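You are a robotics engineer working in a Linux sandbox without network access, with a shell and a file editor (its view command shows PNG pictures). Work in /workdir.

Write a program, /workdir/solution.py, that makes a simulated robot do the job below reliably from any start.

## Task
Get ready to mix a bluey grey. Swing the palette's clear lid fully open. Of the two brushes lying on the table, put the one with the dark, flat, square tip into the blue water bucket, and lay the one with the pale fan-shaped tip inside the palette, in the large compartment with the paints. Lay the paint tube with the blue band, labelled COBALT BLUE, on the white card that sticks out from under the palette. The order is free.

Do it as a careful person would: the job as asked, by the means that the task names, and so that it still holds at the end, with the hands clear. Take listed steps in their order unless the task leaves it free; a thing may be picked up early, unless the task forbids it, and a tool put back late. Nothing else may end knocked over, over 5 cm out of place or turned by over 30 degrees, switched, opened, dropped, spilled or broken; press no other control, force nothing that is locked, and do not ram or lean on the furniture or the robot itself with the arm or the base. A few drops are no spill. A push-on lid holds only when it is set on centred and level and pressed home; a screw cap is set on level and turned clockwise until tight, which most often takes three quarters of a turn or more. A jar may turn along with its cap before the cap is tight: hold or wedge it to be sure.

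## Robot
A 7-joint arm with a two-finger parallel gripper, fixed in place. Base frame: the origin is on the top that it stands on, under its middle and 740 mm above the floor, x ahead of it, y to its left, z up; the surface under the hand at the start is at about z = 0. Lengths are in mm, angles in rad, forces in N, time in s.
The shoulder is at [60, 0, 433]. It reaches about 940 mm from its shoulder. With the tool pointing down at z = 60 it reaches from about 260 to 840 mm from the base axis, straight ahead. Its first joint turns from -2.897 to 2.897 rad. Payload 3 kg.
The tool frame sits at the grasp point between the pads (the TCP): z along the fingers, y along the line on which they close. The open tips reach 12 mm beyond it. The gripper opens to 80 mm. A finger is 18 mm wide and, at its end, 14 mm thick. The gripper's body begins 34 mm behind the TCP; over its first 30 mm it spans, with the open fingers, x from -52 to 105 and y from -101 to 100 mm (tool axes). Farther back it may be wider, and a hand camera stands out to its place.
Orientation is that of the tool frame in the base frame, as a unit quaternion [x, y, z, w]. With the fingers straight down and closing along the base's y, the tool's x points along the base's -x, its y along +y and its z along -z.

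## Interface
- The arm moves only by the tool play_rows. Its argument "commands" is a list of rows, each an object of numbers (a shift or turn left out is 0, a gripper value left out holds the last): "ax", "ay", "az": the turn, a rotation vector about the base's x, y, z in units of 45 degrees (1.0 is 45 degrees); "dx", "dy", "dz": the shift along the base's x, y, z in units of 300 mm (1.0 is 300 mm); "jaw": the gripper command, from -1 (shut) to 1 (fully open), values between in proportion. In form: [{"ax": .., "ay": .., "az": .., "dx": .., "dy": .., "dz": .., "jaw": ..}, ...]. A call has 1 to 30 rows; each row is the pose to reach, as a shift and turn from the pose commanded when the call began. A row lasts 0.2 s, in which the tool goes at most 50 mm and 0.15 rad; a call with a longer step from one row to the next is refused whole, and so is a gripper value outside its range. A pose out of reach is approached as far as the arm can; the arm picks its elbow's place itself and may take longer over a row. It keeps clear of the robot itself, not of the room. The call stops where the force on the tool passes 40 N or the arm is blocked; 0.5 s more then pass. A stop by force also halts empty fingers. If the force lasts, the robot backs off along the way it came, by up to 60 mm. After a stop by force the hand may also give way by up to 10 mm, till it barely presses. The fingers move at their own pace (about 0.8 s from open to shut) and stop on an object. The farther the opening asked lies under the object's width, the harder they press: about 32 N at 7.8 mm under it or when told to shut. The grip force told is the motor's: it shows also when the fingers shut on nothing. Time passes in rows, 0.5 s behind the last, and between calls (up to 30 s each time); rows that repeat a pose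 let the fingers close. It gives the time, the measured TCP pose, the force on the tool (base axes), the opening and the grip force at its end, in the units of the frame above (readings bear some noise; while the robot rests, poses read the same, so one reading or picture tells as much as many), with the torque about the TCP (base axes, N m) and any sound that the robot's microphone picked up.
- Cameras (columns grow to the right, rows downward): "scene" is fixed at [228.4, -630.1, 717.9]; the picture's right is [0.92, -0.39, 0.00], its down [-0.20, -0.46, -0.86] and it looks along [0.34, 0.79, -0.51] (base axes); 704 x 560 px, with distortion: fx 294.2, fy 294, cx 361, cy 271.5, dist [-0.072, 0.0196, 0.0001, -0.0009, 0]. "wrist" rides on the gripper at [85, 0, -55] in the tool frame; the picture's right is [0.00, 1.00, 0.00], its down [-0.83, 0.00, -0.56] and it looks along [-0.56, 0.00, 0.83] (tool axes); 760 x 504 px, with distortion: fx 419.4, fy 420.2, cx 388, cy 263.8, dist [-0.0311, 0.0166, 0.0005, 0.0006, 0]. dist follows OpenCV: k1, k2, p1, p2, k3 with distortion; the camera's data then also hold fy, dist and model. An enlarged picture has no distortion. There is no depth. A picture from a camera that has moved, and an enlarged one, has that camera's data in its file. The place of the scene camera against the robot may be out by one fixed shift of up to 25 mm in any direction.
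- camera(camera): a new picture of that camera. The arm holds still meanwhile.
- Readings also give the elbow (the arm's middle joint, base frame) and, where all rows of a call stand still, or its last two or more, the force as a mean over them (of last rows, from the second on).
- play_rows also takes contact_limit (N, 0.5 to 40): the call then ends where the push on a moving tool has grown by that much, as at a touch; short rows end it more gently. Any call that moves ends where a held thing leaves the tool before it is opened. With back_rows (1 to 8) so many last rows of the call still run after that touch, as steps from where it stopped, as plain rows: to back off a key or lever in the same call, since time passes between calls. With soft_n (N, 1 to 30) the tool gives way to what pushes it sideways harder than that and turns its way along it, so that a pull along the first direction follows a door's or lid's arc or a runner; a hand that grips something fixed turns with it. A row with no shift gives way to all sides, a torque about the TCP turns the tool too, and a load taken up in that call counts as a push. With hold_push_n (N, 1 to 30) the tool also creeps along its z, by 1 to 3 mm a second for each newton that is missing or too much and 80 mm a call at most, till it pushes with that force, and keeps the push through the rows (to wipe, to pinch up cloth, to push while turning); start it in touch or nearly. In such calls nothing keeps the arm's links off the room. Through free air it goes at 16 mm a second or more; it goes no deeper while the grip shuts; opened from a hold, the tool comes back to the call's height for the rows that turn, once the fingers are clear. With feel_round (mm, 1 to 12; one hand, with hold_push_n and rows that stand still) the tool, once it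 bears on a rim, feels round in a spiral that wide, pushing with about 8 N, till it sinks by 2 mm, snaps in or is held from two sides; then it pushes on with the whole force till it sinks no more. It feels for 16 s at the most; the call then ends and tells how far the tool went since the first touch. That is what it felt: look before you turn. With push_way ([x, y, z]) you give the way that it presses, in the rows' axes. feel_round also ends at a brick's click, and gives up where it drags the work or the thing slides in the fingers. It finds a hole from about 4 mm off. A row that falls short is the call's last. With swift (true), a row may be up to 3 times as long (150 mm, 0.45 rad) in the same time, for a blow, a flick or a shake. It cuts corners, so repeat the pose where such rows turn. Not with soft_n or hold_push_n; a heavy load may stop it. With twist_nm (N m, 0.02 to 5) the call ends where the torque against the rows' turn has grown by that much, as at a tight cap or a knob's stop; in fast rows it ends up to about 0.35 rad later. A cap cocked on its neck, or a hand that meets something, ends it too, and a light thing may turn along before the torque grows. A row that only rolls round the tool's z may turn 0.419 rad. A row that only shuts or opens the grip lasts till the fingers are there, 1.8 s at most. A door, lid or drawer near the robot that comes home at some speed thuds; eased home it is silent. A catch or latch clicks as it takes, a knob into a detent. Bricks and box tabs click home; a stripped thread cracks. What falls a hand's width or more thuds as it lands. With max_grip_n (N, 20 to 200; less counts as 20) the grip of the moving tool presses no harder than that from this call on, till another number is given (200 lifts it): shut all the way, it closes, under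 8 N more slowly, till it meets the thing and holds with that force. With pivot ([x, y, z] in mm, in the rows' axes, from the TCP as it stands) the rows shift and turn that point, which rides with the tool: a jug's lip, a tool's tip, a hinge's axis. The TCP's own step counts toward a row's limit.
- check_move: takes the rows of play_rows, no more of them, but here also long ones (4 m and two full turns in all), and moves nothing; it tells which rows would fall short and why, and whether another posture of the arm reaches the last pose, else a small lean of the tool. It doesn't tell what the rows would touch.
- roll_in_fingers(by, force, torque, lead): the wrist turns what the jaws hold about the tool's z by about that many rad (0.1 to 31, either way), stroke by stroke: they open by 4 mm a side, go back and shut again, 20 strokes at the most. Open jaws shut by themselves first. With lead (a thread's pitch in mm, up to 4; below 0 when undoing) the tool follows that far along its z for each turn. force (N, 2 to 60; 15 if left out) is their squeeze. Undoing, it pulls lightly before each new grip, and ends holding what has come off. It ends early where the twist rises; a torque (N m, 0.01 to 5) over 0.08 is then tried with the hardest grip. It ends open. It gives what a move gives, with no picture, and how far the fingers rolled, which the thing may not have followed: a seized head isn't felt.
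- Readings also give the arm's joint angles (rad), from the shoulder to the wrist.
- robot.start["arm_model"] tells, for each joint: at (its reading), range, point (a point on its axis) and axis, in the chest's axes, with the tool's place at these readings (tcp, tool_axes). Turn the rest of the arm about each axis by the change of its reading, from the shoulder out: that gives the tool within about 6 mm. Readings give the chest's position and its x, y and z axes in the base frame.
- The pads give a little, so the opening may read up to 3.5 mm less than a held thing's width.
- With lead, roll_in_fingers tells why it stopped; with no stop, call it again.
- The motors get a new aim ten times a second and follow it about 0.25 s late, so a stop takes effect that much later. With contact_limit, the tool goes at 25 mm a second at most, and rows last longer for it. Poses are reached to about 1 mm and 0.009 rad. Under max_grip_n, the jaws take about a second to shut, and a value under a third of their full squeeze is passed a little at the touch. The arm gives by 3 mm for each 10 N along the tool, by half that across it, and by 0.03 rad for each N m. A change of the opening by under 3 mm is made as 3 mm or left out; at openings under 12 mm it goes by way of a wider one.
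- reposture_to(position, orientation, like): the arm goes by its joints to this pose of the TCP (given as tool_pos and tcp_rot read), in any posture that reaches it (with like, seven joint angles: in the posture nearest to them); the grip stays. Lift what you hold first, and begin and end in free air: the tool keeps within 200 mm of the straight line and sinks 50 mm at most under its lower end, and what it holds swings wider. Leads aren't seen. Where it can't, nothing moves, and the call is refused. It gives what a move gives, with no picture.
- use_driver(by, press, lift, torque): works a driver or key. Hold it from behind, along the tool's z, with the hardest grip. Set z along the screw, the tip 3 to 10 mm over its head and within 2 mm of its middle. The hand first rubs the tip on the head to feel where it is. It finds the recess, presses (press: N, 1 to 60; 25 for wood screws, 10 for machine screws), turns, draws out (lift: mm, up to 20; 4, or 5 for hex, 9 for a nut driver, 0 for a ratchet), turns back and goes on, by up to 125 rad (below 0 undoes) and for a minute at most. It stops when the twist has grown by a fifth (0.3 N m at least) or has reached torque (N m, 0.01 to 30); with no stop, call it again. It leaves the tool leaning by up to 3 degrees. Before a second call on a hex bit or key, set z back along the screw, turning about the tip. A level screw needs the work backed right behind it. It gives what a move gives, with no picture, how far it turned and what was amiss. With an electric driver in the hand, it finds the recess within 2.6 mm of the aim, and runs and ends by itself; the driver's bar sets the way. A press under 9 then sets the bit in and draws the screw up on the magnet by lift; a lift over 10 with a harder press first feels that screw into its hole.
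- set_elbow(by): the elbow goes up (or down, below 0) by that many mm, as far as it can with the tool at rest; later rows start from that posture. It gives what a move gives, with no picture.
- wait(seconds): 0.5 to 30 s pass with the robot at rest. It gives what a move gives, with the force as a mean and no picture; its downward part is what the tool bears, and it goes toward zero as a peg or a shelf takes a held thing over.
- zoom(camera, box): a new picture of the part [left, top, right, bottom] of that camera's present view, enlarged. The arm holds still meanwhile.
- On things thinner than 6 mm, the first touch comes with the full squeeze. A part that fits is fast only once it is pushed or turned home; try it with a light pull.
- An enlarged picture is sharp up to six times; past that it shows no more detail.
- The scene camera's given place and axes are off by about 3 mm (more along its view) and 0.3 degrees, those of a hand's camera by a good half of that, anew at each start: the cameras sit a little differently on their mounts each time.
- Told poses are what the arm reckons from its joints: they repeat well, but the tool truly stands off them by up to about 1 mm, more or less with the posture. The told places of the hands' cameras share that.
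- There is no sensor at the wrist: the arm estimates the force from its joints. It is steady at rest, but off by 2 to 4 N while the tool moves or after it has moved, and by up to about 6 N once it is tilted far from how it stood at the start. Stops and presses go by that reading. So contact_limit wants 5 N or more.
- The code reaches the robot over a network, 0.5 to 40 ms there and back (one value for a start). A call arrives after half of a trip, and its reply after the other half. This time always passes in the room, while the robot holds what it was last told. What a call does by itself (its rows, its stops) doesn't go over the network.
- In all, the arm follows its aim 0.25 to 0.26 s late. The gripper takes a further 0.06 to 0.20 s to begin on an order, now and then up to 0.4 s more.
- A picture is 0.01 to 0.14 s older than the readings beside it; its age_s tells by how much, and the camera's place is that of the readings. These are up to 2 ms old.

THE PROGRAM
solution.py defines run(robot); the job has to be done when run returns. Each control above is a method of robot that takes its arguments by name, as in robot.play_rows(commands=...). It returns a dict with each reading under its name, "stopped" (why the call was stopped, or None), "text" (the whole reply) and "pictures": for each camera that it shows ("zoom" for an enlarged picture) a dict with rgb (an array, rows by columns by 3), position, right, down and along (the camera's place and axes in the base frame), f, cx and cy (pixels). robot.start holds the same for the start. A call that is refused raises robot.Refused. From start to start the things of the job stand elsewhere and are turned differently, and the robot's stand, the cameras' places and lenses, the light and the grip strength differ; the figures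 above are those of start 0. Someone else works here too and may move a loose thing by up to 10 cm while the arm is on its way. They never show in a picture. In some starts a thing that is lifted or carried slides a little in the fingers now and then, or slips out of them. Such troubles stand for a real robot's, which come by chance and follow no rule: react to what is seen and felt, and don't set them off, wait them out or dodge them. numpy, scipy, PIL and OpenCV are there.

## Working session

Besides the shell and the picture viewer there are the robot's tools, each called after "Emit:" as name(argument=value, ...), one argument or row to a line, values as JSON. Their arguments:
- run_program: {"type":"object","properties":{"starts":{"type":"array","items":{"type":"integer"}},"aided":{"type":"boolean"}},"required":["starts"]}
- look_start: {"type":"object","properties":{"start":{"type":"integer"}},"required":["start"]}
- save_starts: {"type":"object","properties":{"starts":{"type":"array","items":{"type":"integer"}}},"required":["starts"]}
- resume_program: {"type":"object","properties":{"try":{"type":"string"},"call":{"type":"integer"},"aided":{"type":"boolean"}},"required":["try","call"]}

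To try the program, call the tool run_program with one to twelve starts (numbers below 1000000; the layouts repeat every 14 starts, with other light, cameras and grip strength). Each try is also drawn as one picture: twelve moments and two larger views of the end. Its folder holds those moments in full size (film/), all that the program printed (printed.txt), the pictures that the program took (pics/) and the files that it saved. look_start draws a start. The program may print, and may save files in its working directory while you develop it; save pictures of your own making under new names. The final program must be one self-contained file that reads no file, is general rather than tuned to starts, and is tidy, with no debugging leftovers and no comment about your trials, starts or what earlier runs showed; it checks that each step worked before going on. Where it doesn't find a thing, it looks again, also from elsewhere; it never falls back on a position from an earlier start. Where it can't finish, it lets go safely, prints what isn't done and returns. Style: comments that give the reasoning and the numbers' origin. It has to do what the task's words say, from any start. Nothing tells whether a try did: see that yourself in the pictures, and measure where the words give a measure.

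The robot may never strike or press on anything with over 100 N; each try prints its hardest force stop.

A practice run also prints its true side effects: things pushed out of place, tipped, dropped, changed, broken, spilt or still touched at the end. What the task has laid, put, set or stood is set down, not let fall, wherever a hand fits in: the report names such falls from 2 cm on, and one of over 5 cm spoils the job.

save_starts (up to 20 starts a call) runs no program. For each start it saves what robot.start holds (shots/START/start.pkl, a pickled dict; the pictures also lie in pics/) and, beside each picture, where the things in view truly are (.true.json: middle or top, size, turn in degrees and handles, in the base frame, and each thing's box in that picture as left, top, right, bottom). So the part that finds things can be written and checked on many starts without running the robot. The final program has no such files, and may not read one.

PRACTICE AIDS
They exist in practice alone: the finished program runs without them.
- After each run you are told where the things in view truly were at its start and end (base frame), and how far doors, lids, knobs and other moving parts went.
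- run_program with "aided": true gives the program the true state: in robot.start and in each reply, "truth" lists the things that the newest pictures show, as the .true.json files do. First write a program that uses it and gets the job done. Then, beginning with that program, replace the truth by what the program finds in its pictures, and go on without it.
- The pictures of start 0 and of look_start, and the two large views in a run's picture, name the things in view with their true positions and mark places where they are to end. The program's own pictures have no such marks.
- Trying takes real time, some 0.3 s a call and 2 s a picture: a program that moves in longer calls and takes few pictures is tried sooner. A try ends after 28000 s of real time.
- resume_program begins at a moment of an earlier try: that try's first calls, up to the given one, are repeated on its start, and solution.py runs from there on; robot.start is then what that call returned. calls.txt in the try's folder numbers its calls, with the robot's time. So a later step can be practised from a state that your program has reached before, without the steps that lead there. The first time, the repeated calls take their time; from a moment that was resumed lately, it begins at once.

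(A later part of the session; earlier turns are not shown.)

View /workdir/tmp/scene_0.png

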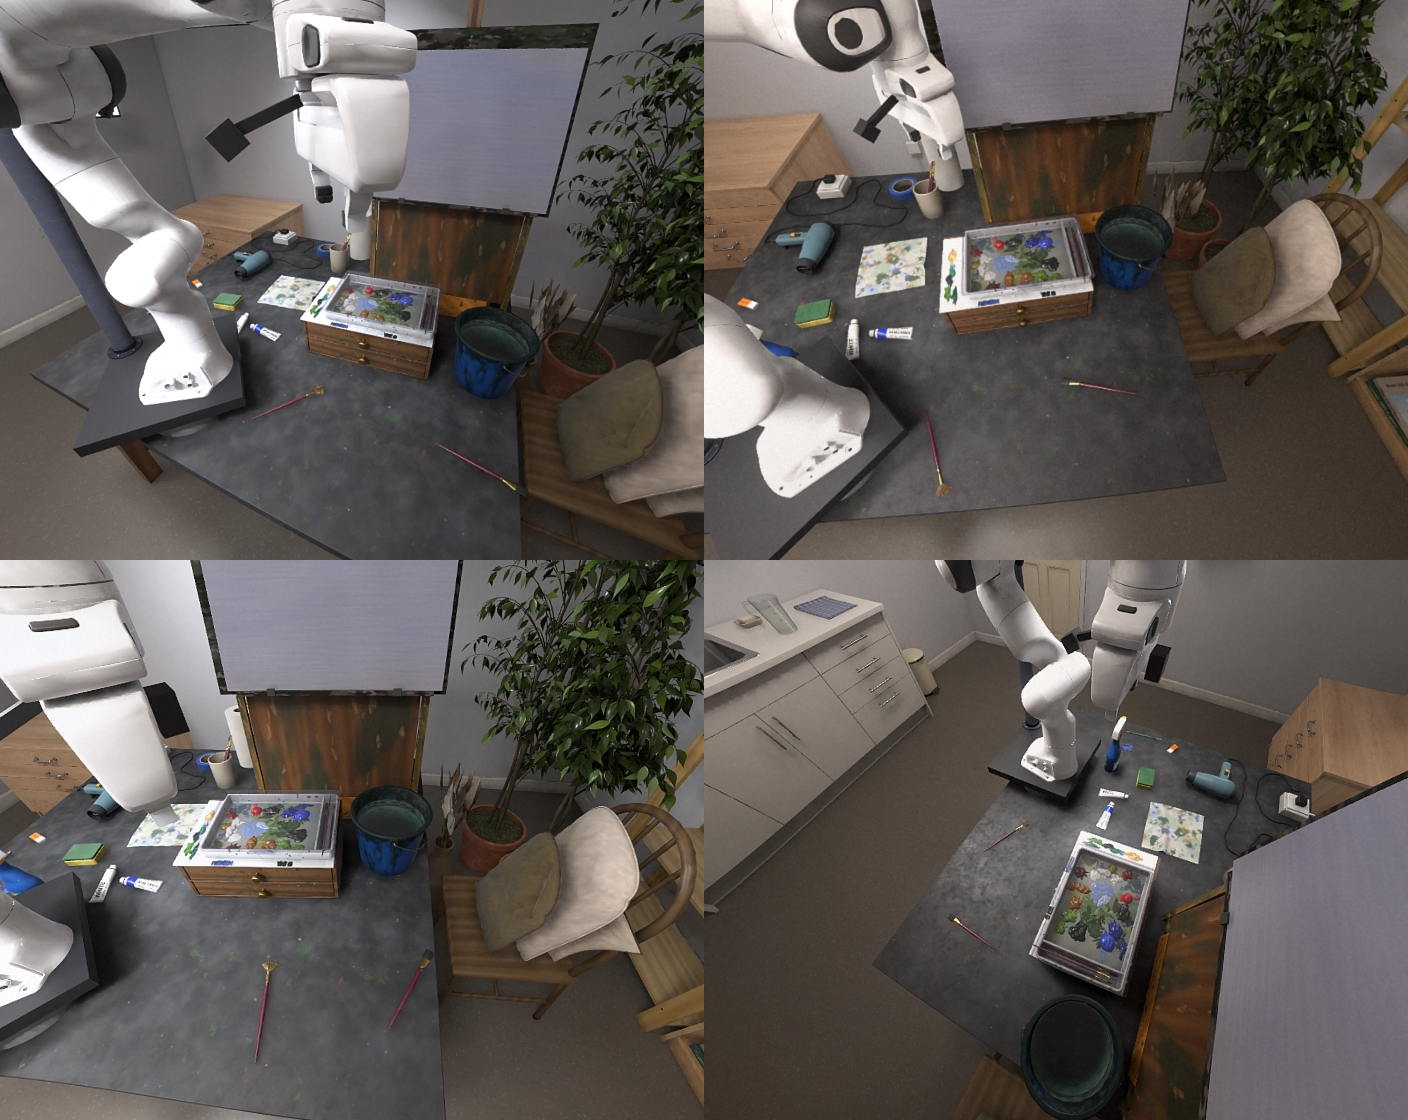

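View /workdir/tmp/scene_1.png

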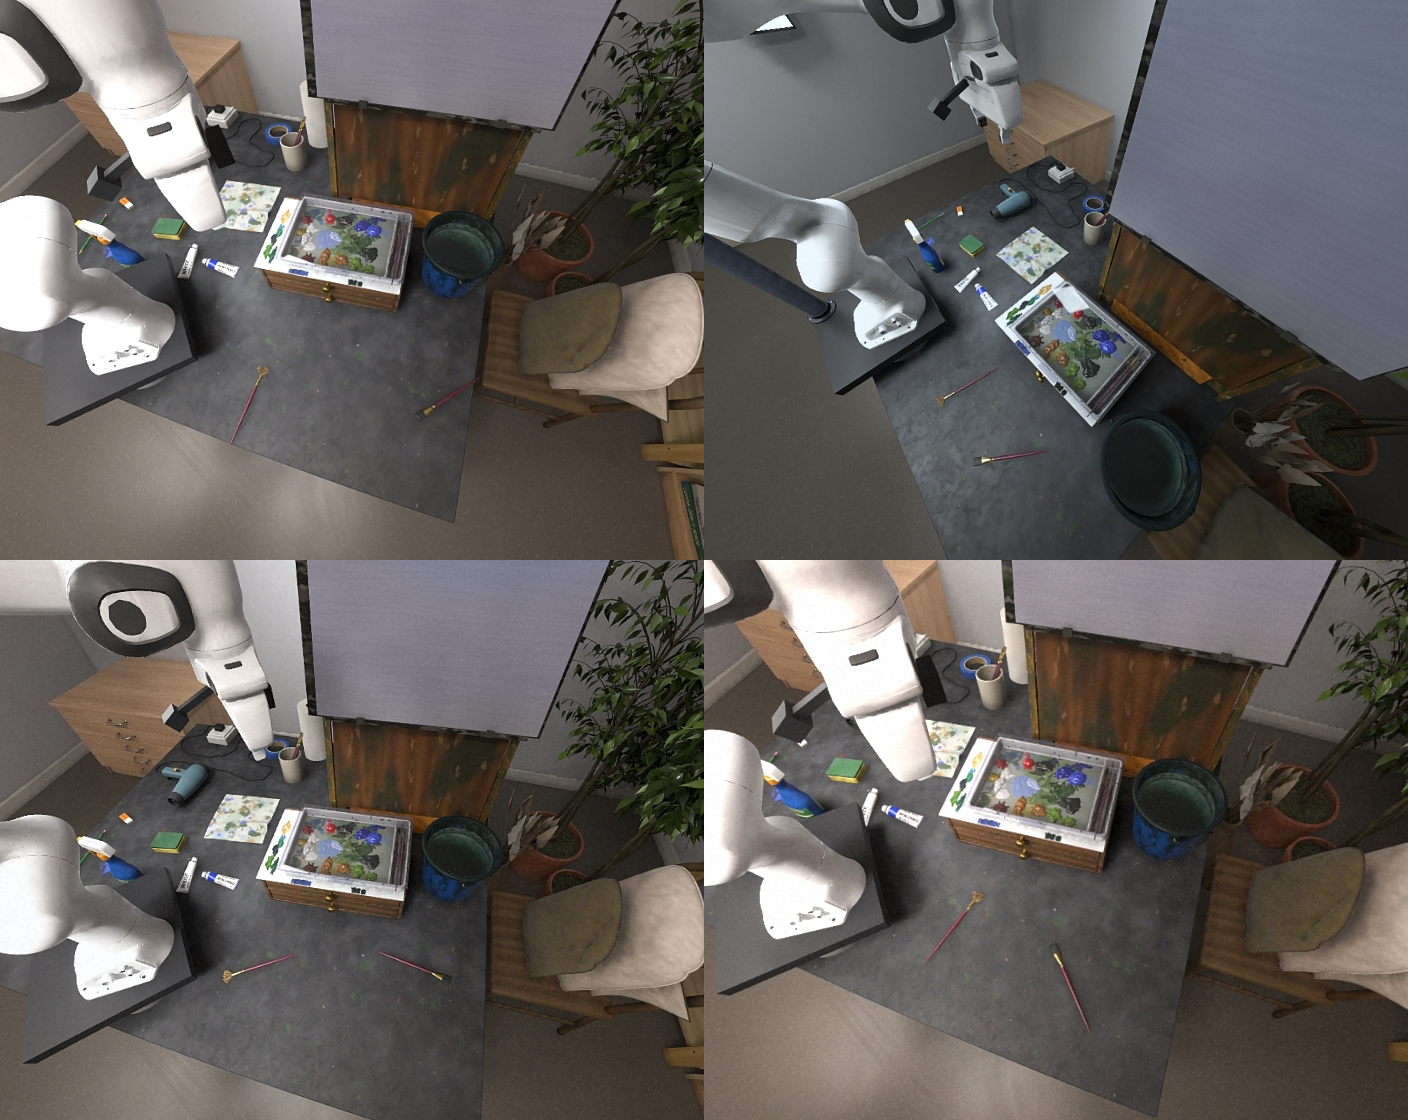

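View /workdir/tmp/scene_2.png

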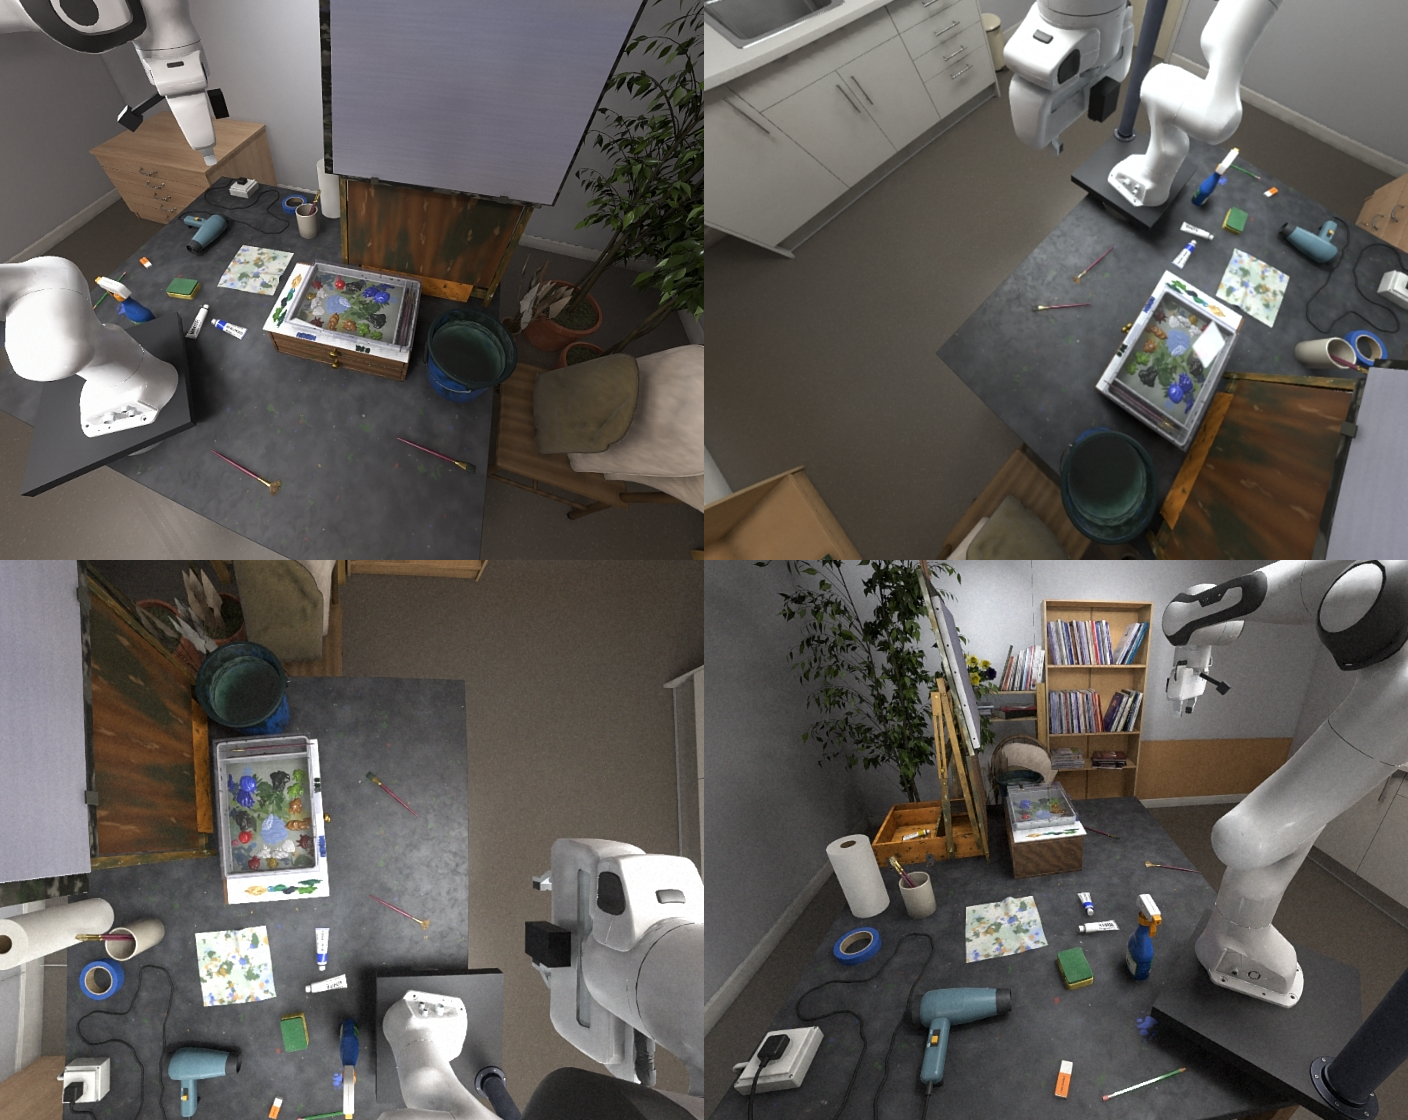

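View /workdir/tmp/scene_3.png

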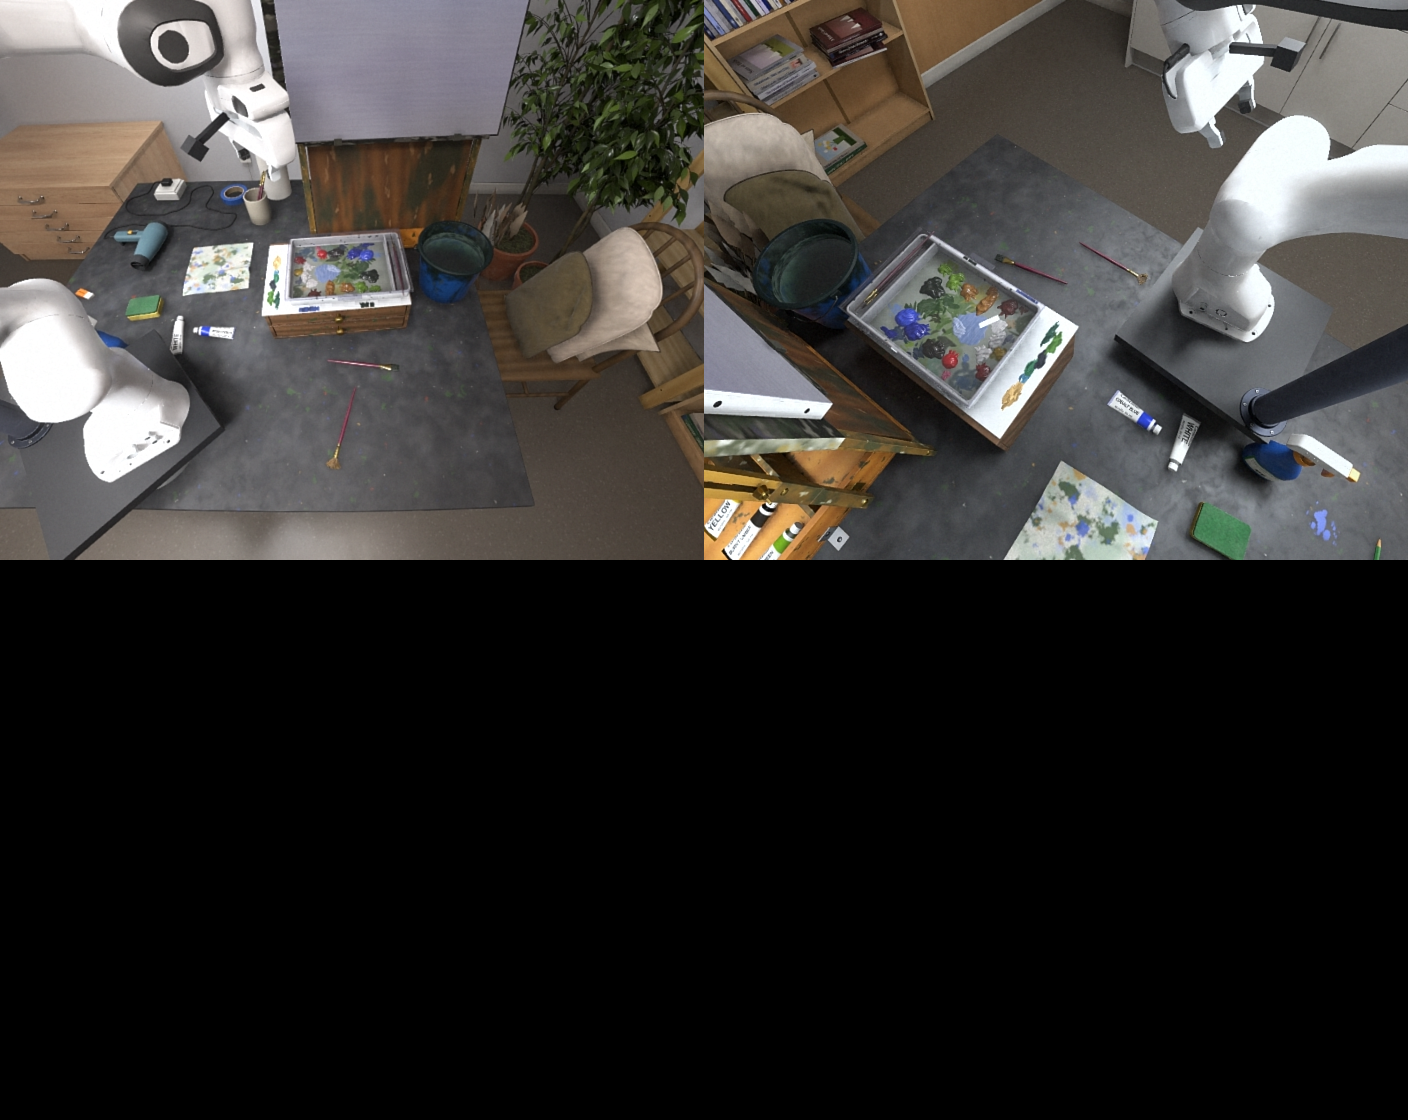

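```bash
cd /workdir; mkdir -p dev; cat > dev/base.py <<'E'
import time
import numpy as np
import cv2
from scipy.spatial.transform import Rotation as Rot

UP = np.array([0., 0., 1.])
def unit(v):
    v = np.asarray(v, float); return v / np.linalg.norm(v)
def rotvec(v): return cv2.Rodrigues(np.asarray(v, float))[0]
def logrot(R): return Rot.from_matrix(R).as_rotvec()
def tool_frame(z, x):
    z = unit(z); x = unit(np.asarray(x, float) - z * np.dot(x, z))
    return np.column_stack([x, np.cross(z, x), z])

class Kin:
    def __init__(s, start):
        m = start['arm_model']; C = np.array(start['chest axes']).T; c = np.array(start['chest position'])
        s.at = np.array(m['at']); s.lo, s.hi = np.array(m['range']).T
        s.pt = np.array(m['point']) @ C.T + c; s.ax = np.array(m['axis']) @ C.T
        s.ax /= np.linalg.norm(s.ax, axis=1)[:, None]
        s.p0 = C @ np.array(m['tcp']) + c
        s.R0 = Rot.from_matrix(C @ np.array(m['tool_axes']).T).as_matrix()
    def fk(s, q):
        R = np.eye(3); t = np.zeros(3); pts = []; axs = []
        for i in range(7):
            pts.append(R @ s.pt[i] + t); axs.append(R @ s.ax[i])
            Ri = rotvec(s.ax[i] * (q[i] - s.at[i]))
            t = t + R @ (s.pt[i] - Ri @ s.pt[i]); R = R @ Ri
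        return R @ s.p0 + t, R @ s.R0, np.array(pts), np.array(axs)
    def ik(s, p, R, q0, iters=150, margin=0.05):
        q = np.array(q0, float)
        for k in range(iters):
            pp, RR, pts, axs = s.fk(q)
            e = np.r_[(p - pp) / 300, logrot(R @ RR.T)]
            if np.abs(e).max() < 1e-3: return q
            J = np.vstack([np.cross(axs, pp - pts).T / 300, axs.T])
            dq = J.T @ np.linalg.solve(J @ J.T + 2e-3 * np.eye(6), e)
            q = np.clip(q + dq * min(1, 0.3 / np.abs(dq).max()), s.lo + margin, s.hi - margin)
        return None

class Arm:
    def __init__(s, robot):
        s.r = robot; s.last = robot.start; s.kin = Kin(robot.start); s.jaw = 1.0
    @property
    def p(s): return np.array(s.last['tool_pos'], float)
    @property
    def R(s): return Rot.from_quat(s.last['tcp_rot']).as_matrix()
    @property
    def q(s): return np.array(s.last['joint angles'], float)
    def rows(s, poses, jaw=None):
        p0, R0 = s.p, s.R; out = []
        for p, R in poses:
            d = (p - p0) / 300; a = logrot(R @ R0.T) / (np.pi / 4)
            row = dict(dx=d[0], dy=d[1], dz=d[2], ax=a[0], ay=a[1], az=a[2])
            if jaw is not None: row['jaw'] = jaw
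            out.append({k: float(v) for k, v in row.items()})
        return out
    def play(s, poses, jaw=None, **kw):
        s.last = s.r.play_rows(commands=s.rows(poses, jaw), **kw); return s.last
    def line(s, p, R=None, step=40, astep=0.12, jaw=None, **kw):
        p = np.array(p, float)
        while True:
            p0, R0 = s.p, s.R
            R = R0 if R is None else R
            w = logrot(R @ R0.T)
            n = int(max(np.linalg.norm(p - p0) / step, np.linalg.norm(w) / astep)) + 1
            poses = [(p0 + (p - p0) * k / n, rotvec(w * k / n) @ R0) for k in range(1, n + 1)]
            o = s.play(poses[:24], jaw, **kw)
            if n <= 24 or o['stopped']: return o
    def grip(s, width, **kw):
        return s.play([(s.p, s.R)], jaw=width / 40 - 1, **kw)
    def repost(s, p, R, like=None):
        kw = {} if like is None else dict(like=[float(x) for x in like])
        s.last = s.r.reposture_to(position=[float(x) for x in p], orientation=[float(x) for x in Rot.from_matrix(R).as_quat()], **kw); return s.last
    def say(s, tag):
        o = s.last
        print(tag, 't', o['time'], 'p', o['tool_pos'], 'q', o['joint angles'], 'F', o['force'], 'w', o['gripper_width'], o['grip_force'], 'stop', o['stopped'], flush=True)

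CAM_P = np.array([85., 0, -55]); CAM_Z = unit([-0.56, 0, 0.83]); CAM_Y = unit([-0.83, 0, -0.56])
def cam_pose(eye, target, down):
    """tool pose so that the wrist camera sits at eye, looks at target, with picture-down about `down`"""
    z = unit(np.array(target, float) - eye); y = unit(np.array(down, float) - z * np.dot(down, z))
    Rc = np.column_stack([np.cross(y, z), y, z]); Rt = np.column_stack([np.cross(CAM_Y, CAM_Z), CAM_Y, CAM_Z])
    R = Rc @ Rt.T
    return np.array(eye, float) - R @ CAM_P, R
def truth(o, name):
    for t in o.get('truth', []):
        if t['name'] == name: return t
E
cat > dev/x1.py <<'E'
def run(robot):
    a = Arm(robot)
    print(robot.start.keys()); print(robot.start.get('truth'))
    c = np.array([624., -41, 0]); yaw = np.radians(-130); u = np.array([np.cos(yaw), np.sin(yaw), 0]); v = np.cross(UP, u)
    P = lambda U, V, Z: c + U * u + V * v + Z * UP
    def shot(tag, eye, tgt, down, zooms=()):
        p, R = cam_pose(eye, tgt, down)
        t = time.time(); o = a.line(p, R); a.say(tag); print('real', time.time() - t, list(o['pictures'].keys()))
        print(o['text'])
        t = time.time(); o = robot.camera(camera='wrist'); print('cam real', time.time() - t, o['time'], o.keys())
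        for b in zooms:
            t = time.time(); z = robot.zoom(camera='wrist', box=b); print('zoom real', time.time() - t, {k: (v.shape if k == 'rgb' else v) for k, v in z['pictures']['zoom'].items()})
    shot('top', P(60, -60, 560), P(0, -20, 150), -u + 0.5 * v)
    shot('front', P(300, -40, 330), P(110, 0, 185), -UP, [[280, 190, 480, 330]])
    shot('front2', P(270, -120, 240), P(120, 0, 190), -UP, [[280, 190, 480, 330]])
    z = robot.zoom(camera='scene', box=[230, 190, 480, 340])
E
cat dev/base.py dev/x1.py > solution.py
```

```text
(no output)
```

Emit:
run_program(
  starts=[1],
  aided=true,
)

```text
start 1: the program crashed; ended at 2 s after 2 calls; force stops 0; side effects: none; picture: runs/003_start1/film.png
truly, at the start (base frame, mm): palette lid middle [622.0, -43.0, 197.0], turned to 0.3 degrees (shut 0.0, open 109.0); flat brush middle [519.0, -379.0, 5.0], turned 119.0 degrees; water bucket middle [878.0, -218.0, 93.0], turned -139.0 degrees; fan stippler brush middle [155.0, -175.0, 4.0], turned -116.0 degrees; palette top [624.0, -41.0, 158.0], turned -130.0 degrees; paint tube middle [265.0, 159.0, 8.0], turned -135.0 degrees; test board middle [595.0, -22.0, 151.0], turned -130.0 degrees; easel frame middle [900.0, 61.0, 537.0], turned to 0.0 degrees (shut 0.0, open 7.0); palette middle [624.0, -41.0, 169.0], turned -130.0 degrees; canvas middle [892.0, 38.0, 638.0], turned -130.0 degrees; rigger brush middle [720.0, -137.0, 187.0], turned 50.0 degrees; upper paint drawer middle [583.0, -39.0, 95.0], slid to 0.0 (shut 0.0, open 155.0)
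truly, at the end (base frame, mm): palette lid middle [622.0, -43.0, 197.0], turned to 0.3 degrees (shut 0.0, open 109.0); flat brush middle [519.0, -379.0, 5.0], turned 119.0 degrees; water bucket middle [878.0, -218.0, 93.0], turned -139.0 degrees; fan stippler brush middle [155.0, -175.0, 4.0], turned -116.0 degrees; palette top [624.0, -41.0, 158.0], turned -130.0 degrees; paint tube middle [265.0, 159.0, 8.0], turned -135.0 degrees; test board middle [595.0, -22.0, 151.0], turned -130.0 degrees; palette middle [624.0, -41.0, 169.0], turned -130.0 degrees; easel frame middle [900.0, 61.0, 537.0], turned to 0.0 degrees (shut 0.0, open 7.0); rigger brush middle [720.0, -137.0, 187.0], turned 50.0 degrees; canvas middle [892.0, 38.0, 638.0], turned -130.0 degrees; round brush middle [719.0, -123.0, 161.0], turned 50.0 degrees; detail brush middle [732.0, -138.0, 161.0], turned 50.0 degrees; upper paint drawer middle [583.0, -39.0, 95.0], slid to 0.0 (shut 0.0, open 155.0); paint chest middle [605.0, -14.0, 74.0], turned -130.0 degrees; lower paint drawer middle [583.0, -39.0, 29.0], slid to 0.0 (shut 0.0, open 155.0)
truly, parts that move: palette lid turns from 0 (shut) to 109 (open) degrees: 0.3 at the start, 0.3 to 0.3 on the way, 0.3 at the end; easel frame turns from 0 (shut) to 7 (open) degrees: 0 at the start, 0 to 0 on the way, 0 at the end; upper paint drawer slides from 0 (shut) to 155 (open) mm: 0 at the start, 0 to 0 on the way, 0 at the end; lower paint drawer slides from 0 (shut) to 155 (open) mm: 0 at the start, 0 to 0 on the way, 0 at the end
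.0], 'yaw': -116.0, 'tilt': 0, 'foot_top_z': [0.0, 9.0]}, {'name': 'palette', 'top': [624.0, -41.0, 158.0], 'size': [206.0, 304.0], 'yaw': -130.0}, {'name': 'paint tube', 'centre': [265.0, 159.0, 8.0], 'size': [39.0, 26.0, 112.0], 'yaw': -135.0, 'tilt': 82, 'foot_top_z': [-12.0, 29.0]}, {'name': 'test board', 'centre': [595.0, -22.0, 151.0], 'size': [245.0, 385.0, 4.0], 'yaw': -130.0, 'tilt': 0, 'foot_top_z': [149.0, 153.0]}, {'name': 'easel frame', 'centre': [900.0, 61.0, 537.0], 'handles': [[933.0, 104.0, 977.0]], 'moves': 'turns', 'axis': [-0.76, 0.65, 0.0], 'pivot': [891.0, 52.0, 52.0], 'now': 0.0, 'shut_open': [0.0, 7.0]}, {'name': 'palette', 'centre': [624.0, -41.0, 169.0], 'size': [214.0, 312.0, 33.0], 'yaw': -130.0, 'tilt': 0, 'foot_top_z': [153.0, 186.0]}, {'name': 'canvas', 'centre': [892.0, 38.0, 638.0], 'size': [20.0, 530.0, 406.0], 'yaw': -130.0, 'tilt': 9, 'foot_top_z': [436.0, 840.0]}, {'name': 'rigger brush', 'centre': [720.0, -137.0, 187.0], 'size': [225.0, 7.0, 6.0], 'yaw': 50.0, 'tilt': 0, 'foot_top_z': [184.0, 190.0]}, {'name': 'upper paint drawer', 'centre': [583.0, -39.0, 95.0], 'handles': [[514.0, -121.0, 107.0]], 'moves': 'slides', 'axis': [-0.65, -0.76, 0.0], 'now': 0.0, 'shut_open': [0.0, 155.0]}]
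top t 1.6 p [590.8, -29.1, 475.5] q [0.03, 0.169, -0.016, 1.7, -0.173, 1.658, -0.372] F [-1.9, 0.2, 1.0] w 80.1 0.0 stop None
real 1.7352354526519775 []
time: 1.6
tool_pos: [590.8, -29.1, 475.5]
tcp_rot: [-0.196, 0.958, -0.052, -0.203]
force: [-1.9, 0.2, 1.0]
torque: [-0.1, -0.19, 0.07]
gripper_width: 80.1
grip_force: 0.0
joint angles: [0.03, 0.169, -0.016, 1.7, -0.173, 1.658, -0.372]
elbow: [194.0, 3.2, 730.9]
joints allow a turn about the tool's z of: [2.443, -3.316]
chest position: [-0.0, 0.0, 433.0]
chest axes: [[1.0, 0.0, 0.0], [0.0, 1.0, 0.0], [0.0, 0.0, 1.0]]
Traceback (most recent call last):
  File "solution.py", line 101, in run
    shot('top', P(60, -60, 560), P(0, -20, 150), -u + 0.5 * v)
    ~~~~^^^^^^^^^^^^^^^^^^^^^^^^^^^^^^^^^^^^^^^^^^^^^^^^^^^^^^
  File "solution.py", line 98, in shot
    t = time.time(); o = robot.camera(camera='wrist'); print('cam real', time.time() - t, o['time'], o.keys())
                                                                                          ~^^^^^^^^
KeyError: 'time'
```

```bash
cd /workdir; sed -i "s/o\['time'\], o.keys())/o.keys(), o['text'])/; s/print(robot.start.get('truth'))/pass/; s/        print(o\['text'\])//" dev/x1.py; cat dev/base.py dev/x1.py > solution.py
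```

```text
(no output)
```

Emit:
run_program(
  starts=[1],
  aided=true,
)

```text
start 1: the program ran to its end; ended at 9 s after 10 calls; force stops 0; side effects: none; picture: runs/004_start1/film.png
truly, at the start (base frame, mm): palette lid middle [622.0, -43.0, 197.0], turned to 0.3 degrees (shut 0.0, open 109.0); flat brush middle [519.0, -379.0, 5.0], turned 119.0 degrees; water bucket middle [878.0, -218.0, 93.0], turned -139.0 degrees; fan stippler brush middle [155.0, -175.0, 4.0], turned -116.0 degrees; palette top [624.0, -41.0, 158.0], turned -130.0 degrees; paint tube middle [265.0, 159.0, 8.0], turned -135.0 degrees; test board middle [595.0, -22.0, 151.0], turned -130.0 degrees; easel frame middle [900.0, 61.0, 537.0], turned to 0.0 degrees (shut 0.0, open 7.0); palette middle [624.0, -41.0, 169.0], turned -130.0 degrees; canvas middle [892.0, 38.0, 638.0], turned -130.0 degrees; rigger brush middle [720.0, -137.0, 187.0], turned 50.0 degrees; upper paint drawer middle [583.0, -39.0, 95.0], slid to 0.0 (shut 0.0, open 155.0)
truly, at the end (base frame, mm): palette lid middle [622.0, -43.0, 197.0], turned to 0.3 degrees (shut 0.0, open 109.0); flat brush middle [519.0, -379.0, 5.0], turned 119.0 degrees; water bucket middle [878.0, -218.0, 93.0], turned -139.0 degrees; fan stippler brush middle [155.0, -175.0, 4.0], turned -116.0 degrees; palette top [624.0, -41.0, 158.0], turned -130.0 degrees; test board middle [595.0, -22.0, 151.0], turned -130.0 degrees; upper paint drawer middle [583.0, -39.0, 95.0], slid to 0.0 (shut 0.0, open 155.0); palette middle [624.0, -41.0, 169.0], turned -130.0 degrees; lower paint drawer middle [583.0, -39.0, 29.0], slid to 0.0 (shut 0.0, open 155.0); paint chest middle [605.0, -14.0, 74.0], turned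 -130.0 degrees; rigger brush middle [720.0, -137.0, 187.0], turned 50.0 degrees; round brush middle [719.0, -123.0, 161.0], turned 50.0 degrees; detail brush middle [732.0, -138.0, 161.0], turned 50.0 degrees
truly, parts that move: palette lid turns from 0 (shut) to 109 (open) degrees: 0.3 at the start, 0.3 to 0.3 on the way, 0.3 at the end; easel frame turns from 0 (shut) to 7 (open) degrees: 0 at the start, 0 to 0 on the way, 0 at the end; upper paint drawer slides from 0 (shut) to 155 (open) mm: 0 at the start, 0 to 0 on the way, 0 at the end; lower paint drawer slides from 0 (shut) to 155 (open) mm: 0 at the start, 0 to 0 on the way, 0 at the end
dict_keys(['stopped', 'text', 'time', 'tool_pos', 'tcp_rot', 'force', 'torque', 'gripper_width', 'grip_force', 'joint angles', 'elbow', 'chest position', 'chest axes', 'truth', 'pictures', 'arm_model'])
top t 1.6 p [590.8, -29.1, 475.5] q [0.03, 0.169, -0.016, 1.7, -0.173, 1.658, -0.372] F [-1.9, 0.2, 1.0] w 80.1 0.0 stop None
real 1.465827465057373 []
cam real 0.8201885223388672 dict_keys(['stopped', 'text', 'taken', 'truth', 'pictures']) taken
front t 7.6 p [440.9, -213.8, 242.6] q [-0.621, 0.454, -0.37, 2.456, 1.543, 1.693, 0.251] F [-0.9, 1.1, -0.6] w 80.1 0.1 stop None
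real 5.928981304168701 []
cam real 0.8011658191680908 dict_keys(['stopped', 'text', 'taken', 'truth', 'pictures']) taken
zoom real 0.706427812576294 {'position': array([ 401. , -244.5,  329.2]), 'right': array([ 6.216e-01, -7.832e-01,  4.000e-04]), 'down': array([-0.4715, -0.3748, -0.7983]), 'along': array([ 0.6255,  0.496 , -0.6023]), 'f': 1509.9, 'cx': 409.1, 'cy': 266.1, 'age_s': 0.022, 'rgb': (505, 760, 3)}
front2 t 9.3 p [436.6, -155.0, 178.8] q [-0.777, 0.845, -0.115, 2.571, 1.995, 2.11, -0.215] F [-1.3, -1.0, -0.5] w 80.1 0.0 stop None
real 1.4773175716400146 []
cam real 0.9692199230194092 dict_keys(['stopped', 'text', 'taken', 'truth', 'pictures']) taken
zoom real 0.6249127388000488 {'position': array([ 357.4, -169.6,  240. ]), 'right': array([ 0.1882, -0.9821, -0.0058]), 'down': array([-0.2526, -0.0427, -0.9666]), 'along': array([ 0.9491,  0.1834, -0.2561]), 'f': 1509.9, 'cx': 409.1, 'cy': 266.1, 'age_s': 0.038, 'rgb': (505, 760, 3)}
```

```bash
cd /workdir; ls runs/004_start1/ runs/004_start1/pics; cat runs/004_start1/calls.txt | cut -c1-200; cat > dev/mont.py <<'E'
import sys,numpy as np
from PIL import Image
# usage: mont.py out cols scale files...
out,cols,scale=sys.argv[1],int(sys.argv[2]),float(sys.argv[3])
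ims=[Image.open(f).convert('RGB') for f in sys.argv[4:]]
ims=[i.resize((int(i.width*scale),int(i.height*scale)),Image.LANCZOS) for i in ims]
W=max(i.width for i in ims);H=max(i.height for i in ims)
o=Image.new('RGB',(W*cols,H*((len(ims)+cols-1)//cols)))
for k,i in enumerate(ims): o.paste(i,((k%cols)*W,(k//cols)*H))
o.save(out)
E
python3 dev/mont.py tmp/m.png 2 1 $(ls runs/004_start1/pics/*.png | tail -6)
```

```text
runs/004_start1/:
calls.txt
film
film.png
pics
printed.txt
solution.py

runs/004_start1/pics:
000_scene.json
000_scene.png
000_wrist.json
000_wrist.png
002_wrist.json
002_wrist.png
006_wrist.json
006_wrist.png
007_zoom.json
007_zoom.png
009_wrist.json
009_wrist.png
010_zoom.json
010_zoom.png
011_zoom.json
011_zoom.png
1 1.6 s play_rows
2 1.6 s camera
3 6.9 s play_rows
4 7.6 s play_rows
5 7.6 s camera
6 7.6 s zoom
7 9.3 s play_rows
8 9.4 s camera
9 9.4 s zoom
10 9.4 s zoom
```

View /workdir/tmp/m.png

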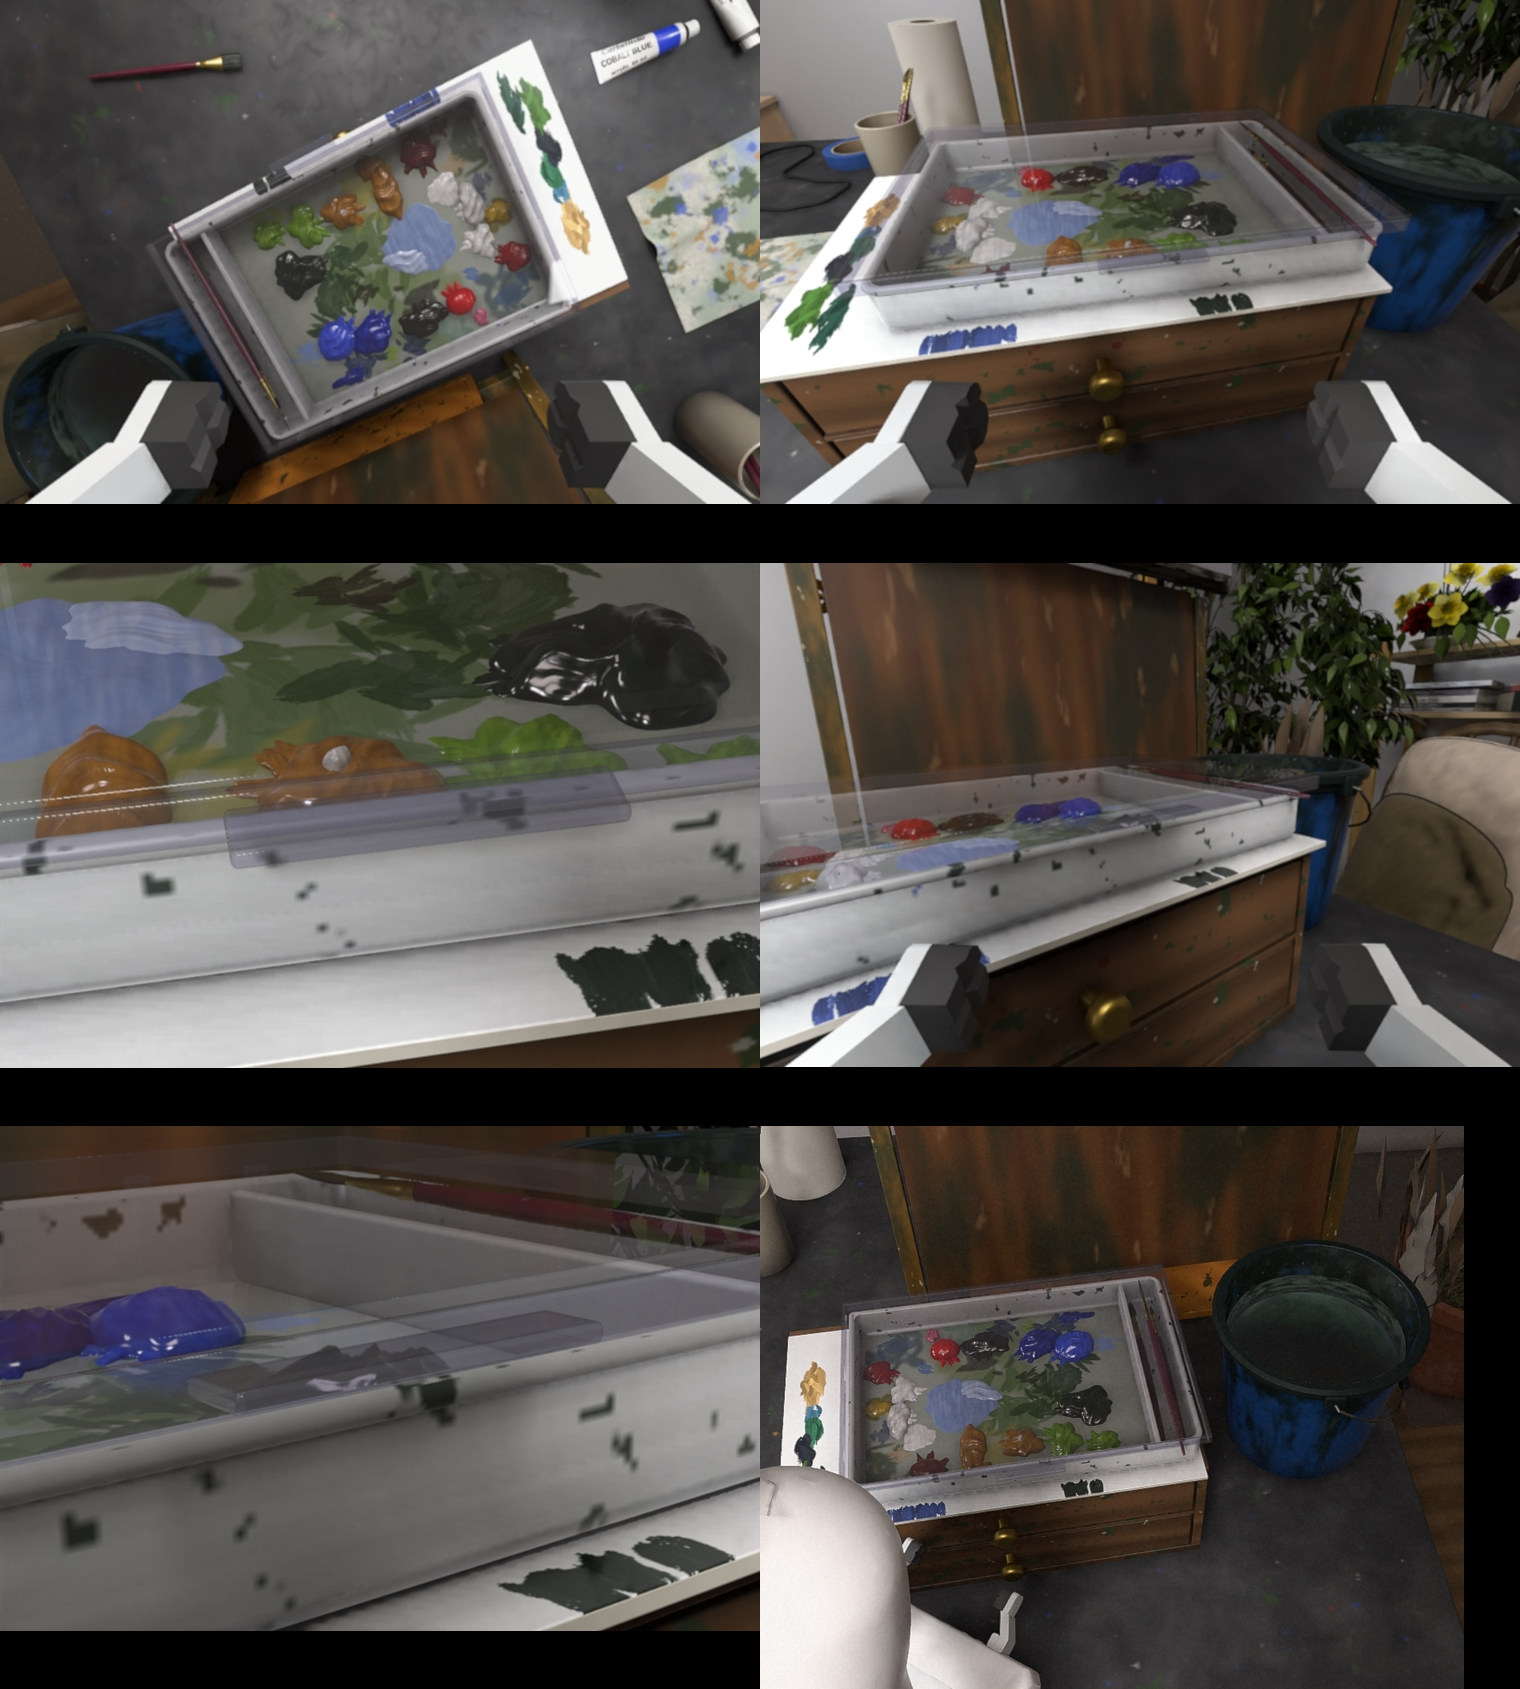

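```bash
cd /workdir; cat > dev/vis.py <<'E'
import json,numpy as np,cv2
from PIL import Image
UP=np.array([0,0,1.])
def load(path):
    d=json.load(open(path+'.json')); d['rgb']=np.array(Image.open(path+'.png').convert('RGB')); return d
def KD(c):
    return np.array([[c['f'],0,c['cx']],[0,c.get('fy',c['f']),c['cy']],[0,0,1.]]), np.array(c.get('dist',[0]*5),float)
def axes(c): return np.array([c['right'],c['down'],c['along']],float)
def proj(c,P):
    P=np.asarray(P,float); X=(P-np.array(c['position']))@axes(c).T
    K,D=KD(c); x=X[...,0]/X[...,2]; y=X[...,1]/X[...,2]; r2=x*x+y*y
    k=1+D[0]*r2+D[1]*r2**2+D[4]*r2**3
    xd=x*k+2*D[2]*x*y+D[3]*(r2+2*x*x); yd=y*k+D[2]*(r2+2*y*y)+2*D[3]*x*y
    o=np.stack([K[0,0]*xd+K[0,2],K[1,1]*yd+K[1,2]],-1); o[(X[...,2]<=1)|(r2>3)]=-1e4
    return o
def ray(c,px):
    K,D=KD(c); n=cv2.undistortPoints(np.array(px,float).reshape(-1,1,2),K,D).reshape(-1,2)
    d=np.c_[n,np.ones(len(n))]@axes(c); return d/np.linalg.norm(d,axis=1)[:,None]
def onz(c,px,z):
    d=ray(c,px); o=np.array(c['position']); return o+d*((z-o[2])/d[:,2])[:,None]
def tri(*obs):
    A=np.zeros((3,3));b=np.zeros(3)
    for c,px in obs:
        d=ray(c,px)[0];M=np.eye(3)-np.outer(d,d);A+=M;b+=M@np.array(c['position'])
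    P=np.linalg.solve(A,b); return P,[float(np.round(np.linalg.norm(proj(c,P[None])[0]-px),1)) for c,px in obs]
class Fr:
    def __init__(s,x,y,yaw):
        s.c=np.array([x,y,0.]);a=np.radians(yaw);s.u=np.array([np.cos(a),np.sin(a),0]);s.v=np.cross(UP,s.u);s.M=np.array([s.u,s.v,UP])
    def loc(s,P): return np.round((np.array(P)-s.c)@s.M.T,1)
    def glob(s,L): return np.array(L,float)@s.M+s.c
def ortho(c,F,z,ur,vr,res=1.0,grid=None):
    U,V=np.meshgrid(np.arange(ur[0],ur[1],res),np.arange(vr[0],vr[1],res),indexing='ij')
    px=proj(c,F.glob(np.stack([U,V,U*0+z],-1))).astype(np.float32)
    im=cv2.remap(c['rgb'],px[...,0],px[...,1],cv2.INTER_CUBIC)
    if grid:
        for g in range(int(np.ceil(ur[0]/grid))*grid,ur[1],grid):
            r=int((g-ur[0])/res); im[r,::4]=(255,255,0); cv2.putText(im,str(g),(2,r-2),0,0.35,(0,255,255))
        for g in range(int(np.ceil(vr[0]/grid))*grid,vr[1],grid):
            r=int((g-vr[0])/res); im[::4,r]=(255,255,0); cv2.putText(im,str(g),(r+2,10),0,0.35,(0,255,255))
    return im
E
cat > tmp/a.py <<'E'
import sys; sys.path.insert(0,'dev')
from vis import *
F=Fr(624,-41,-130.3)
d='runs/004_start1/pics/'
w2,w6,z7,w9,z10,z11=[load(d+n) for n in ['002_wrist','006_wrist','007_zoom','009_wrist','010_zoom','011_zoom']]
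for n,a,b in [('tab front left bottom',(232,868-563),(212,1413-1126)),('tab front right bottom',(631,820-563),(603,1342-1126)),('tab back left',(224,815-563),(188,1378-1126)),('tab back right',(614,770-563),(552,1311-1126))]:
    P,e=tri((z7,a),(z10,b)); print(n,F.loc(P),e)
Image.fromarray(np.vstack([ortho(w2,F,153,(-150,160),(-260,200),0.5,50)])).save('tmp/o1.png')
Image.fromarray(np.vstack([ortho(w2,F,186,(-150,160),(-260,200),0.5,50)])).save('tmp/o2.png')
E
python3 tmp/a.py; python3 dev/mont.py tmp/m.png 1 1 tmp/o1.png tmp/o2.png
```

```text
tab front left bottom [123.3 -30.6 191.6] [7.5, 9.5]
tab front right bottom [126.3  30.5 192.4] [1.3, 1.3]
tab back left [115.9 -30.2 195. ] [0.9, 1.2]
tab back right [116.2  30.6 195.1] [0.7, 0.8]
```

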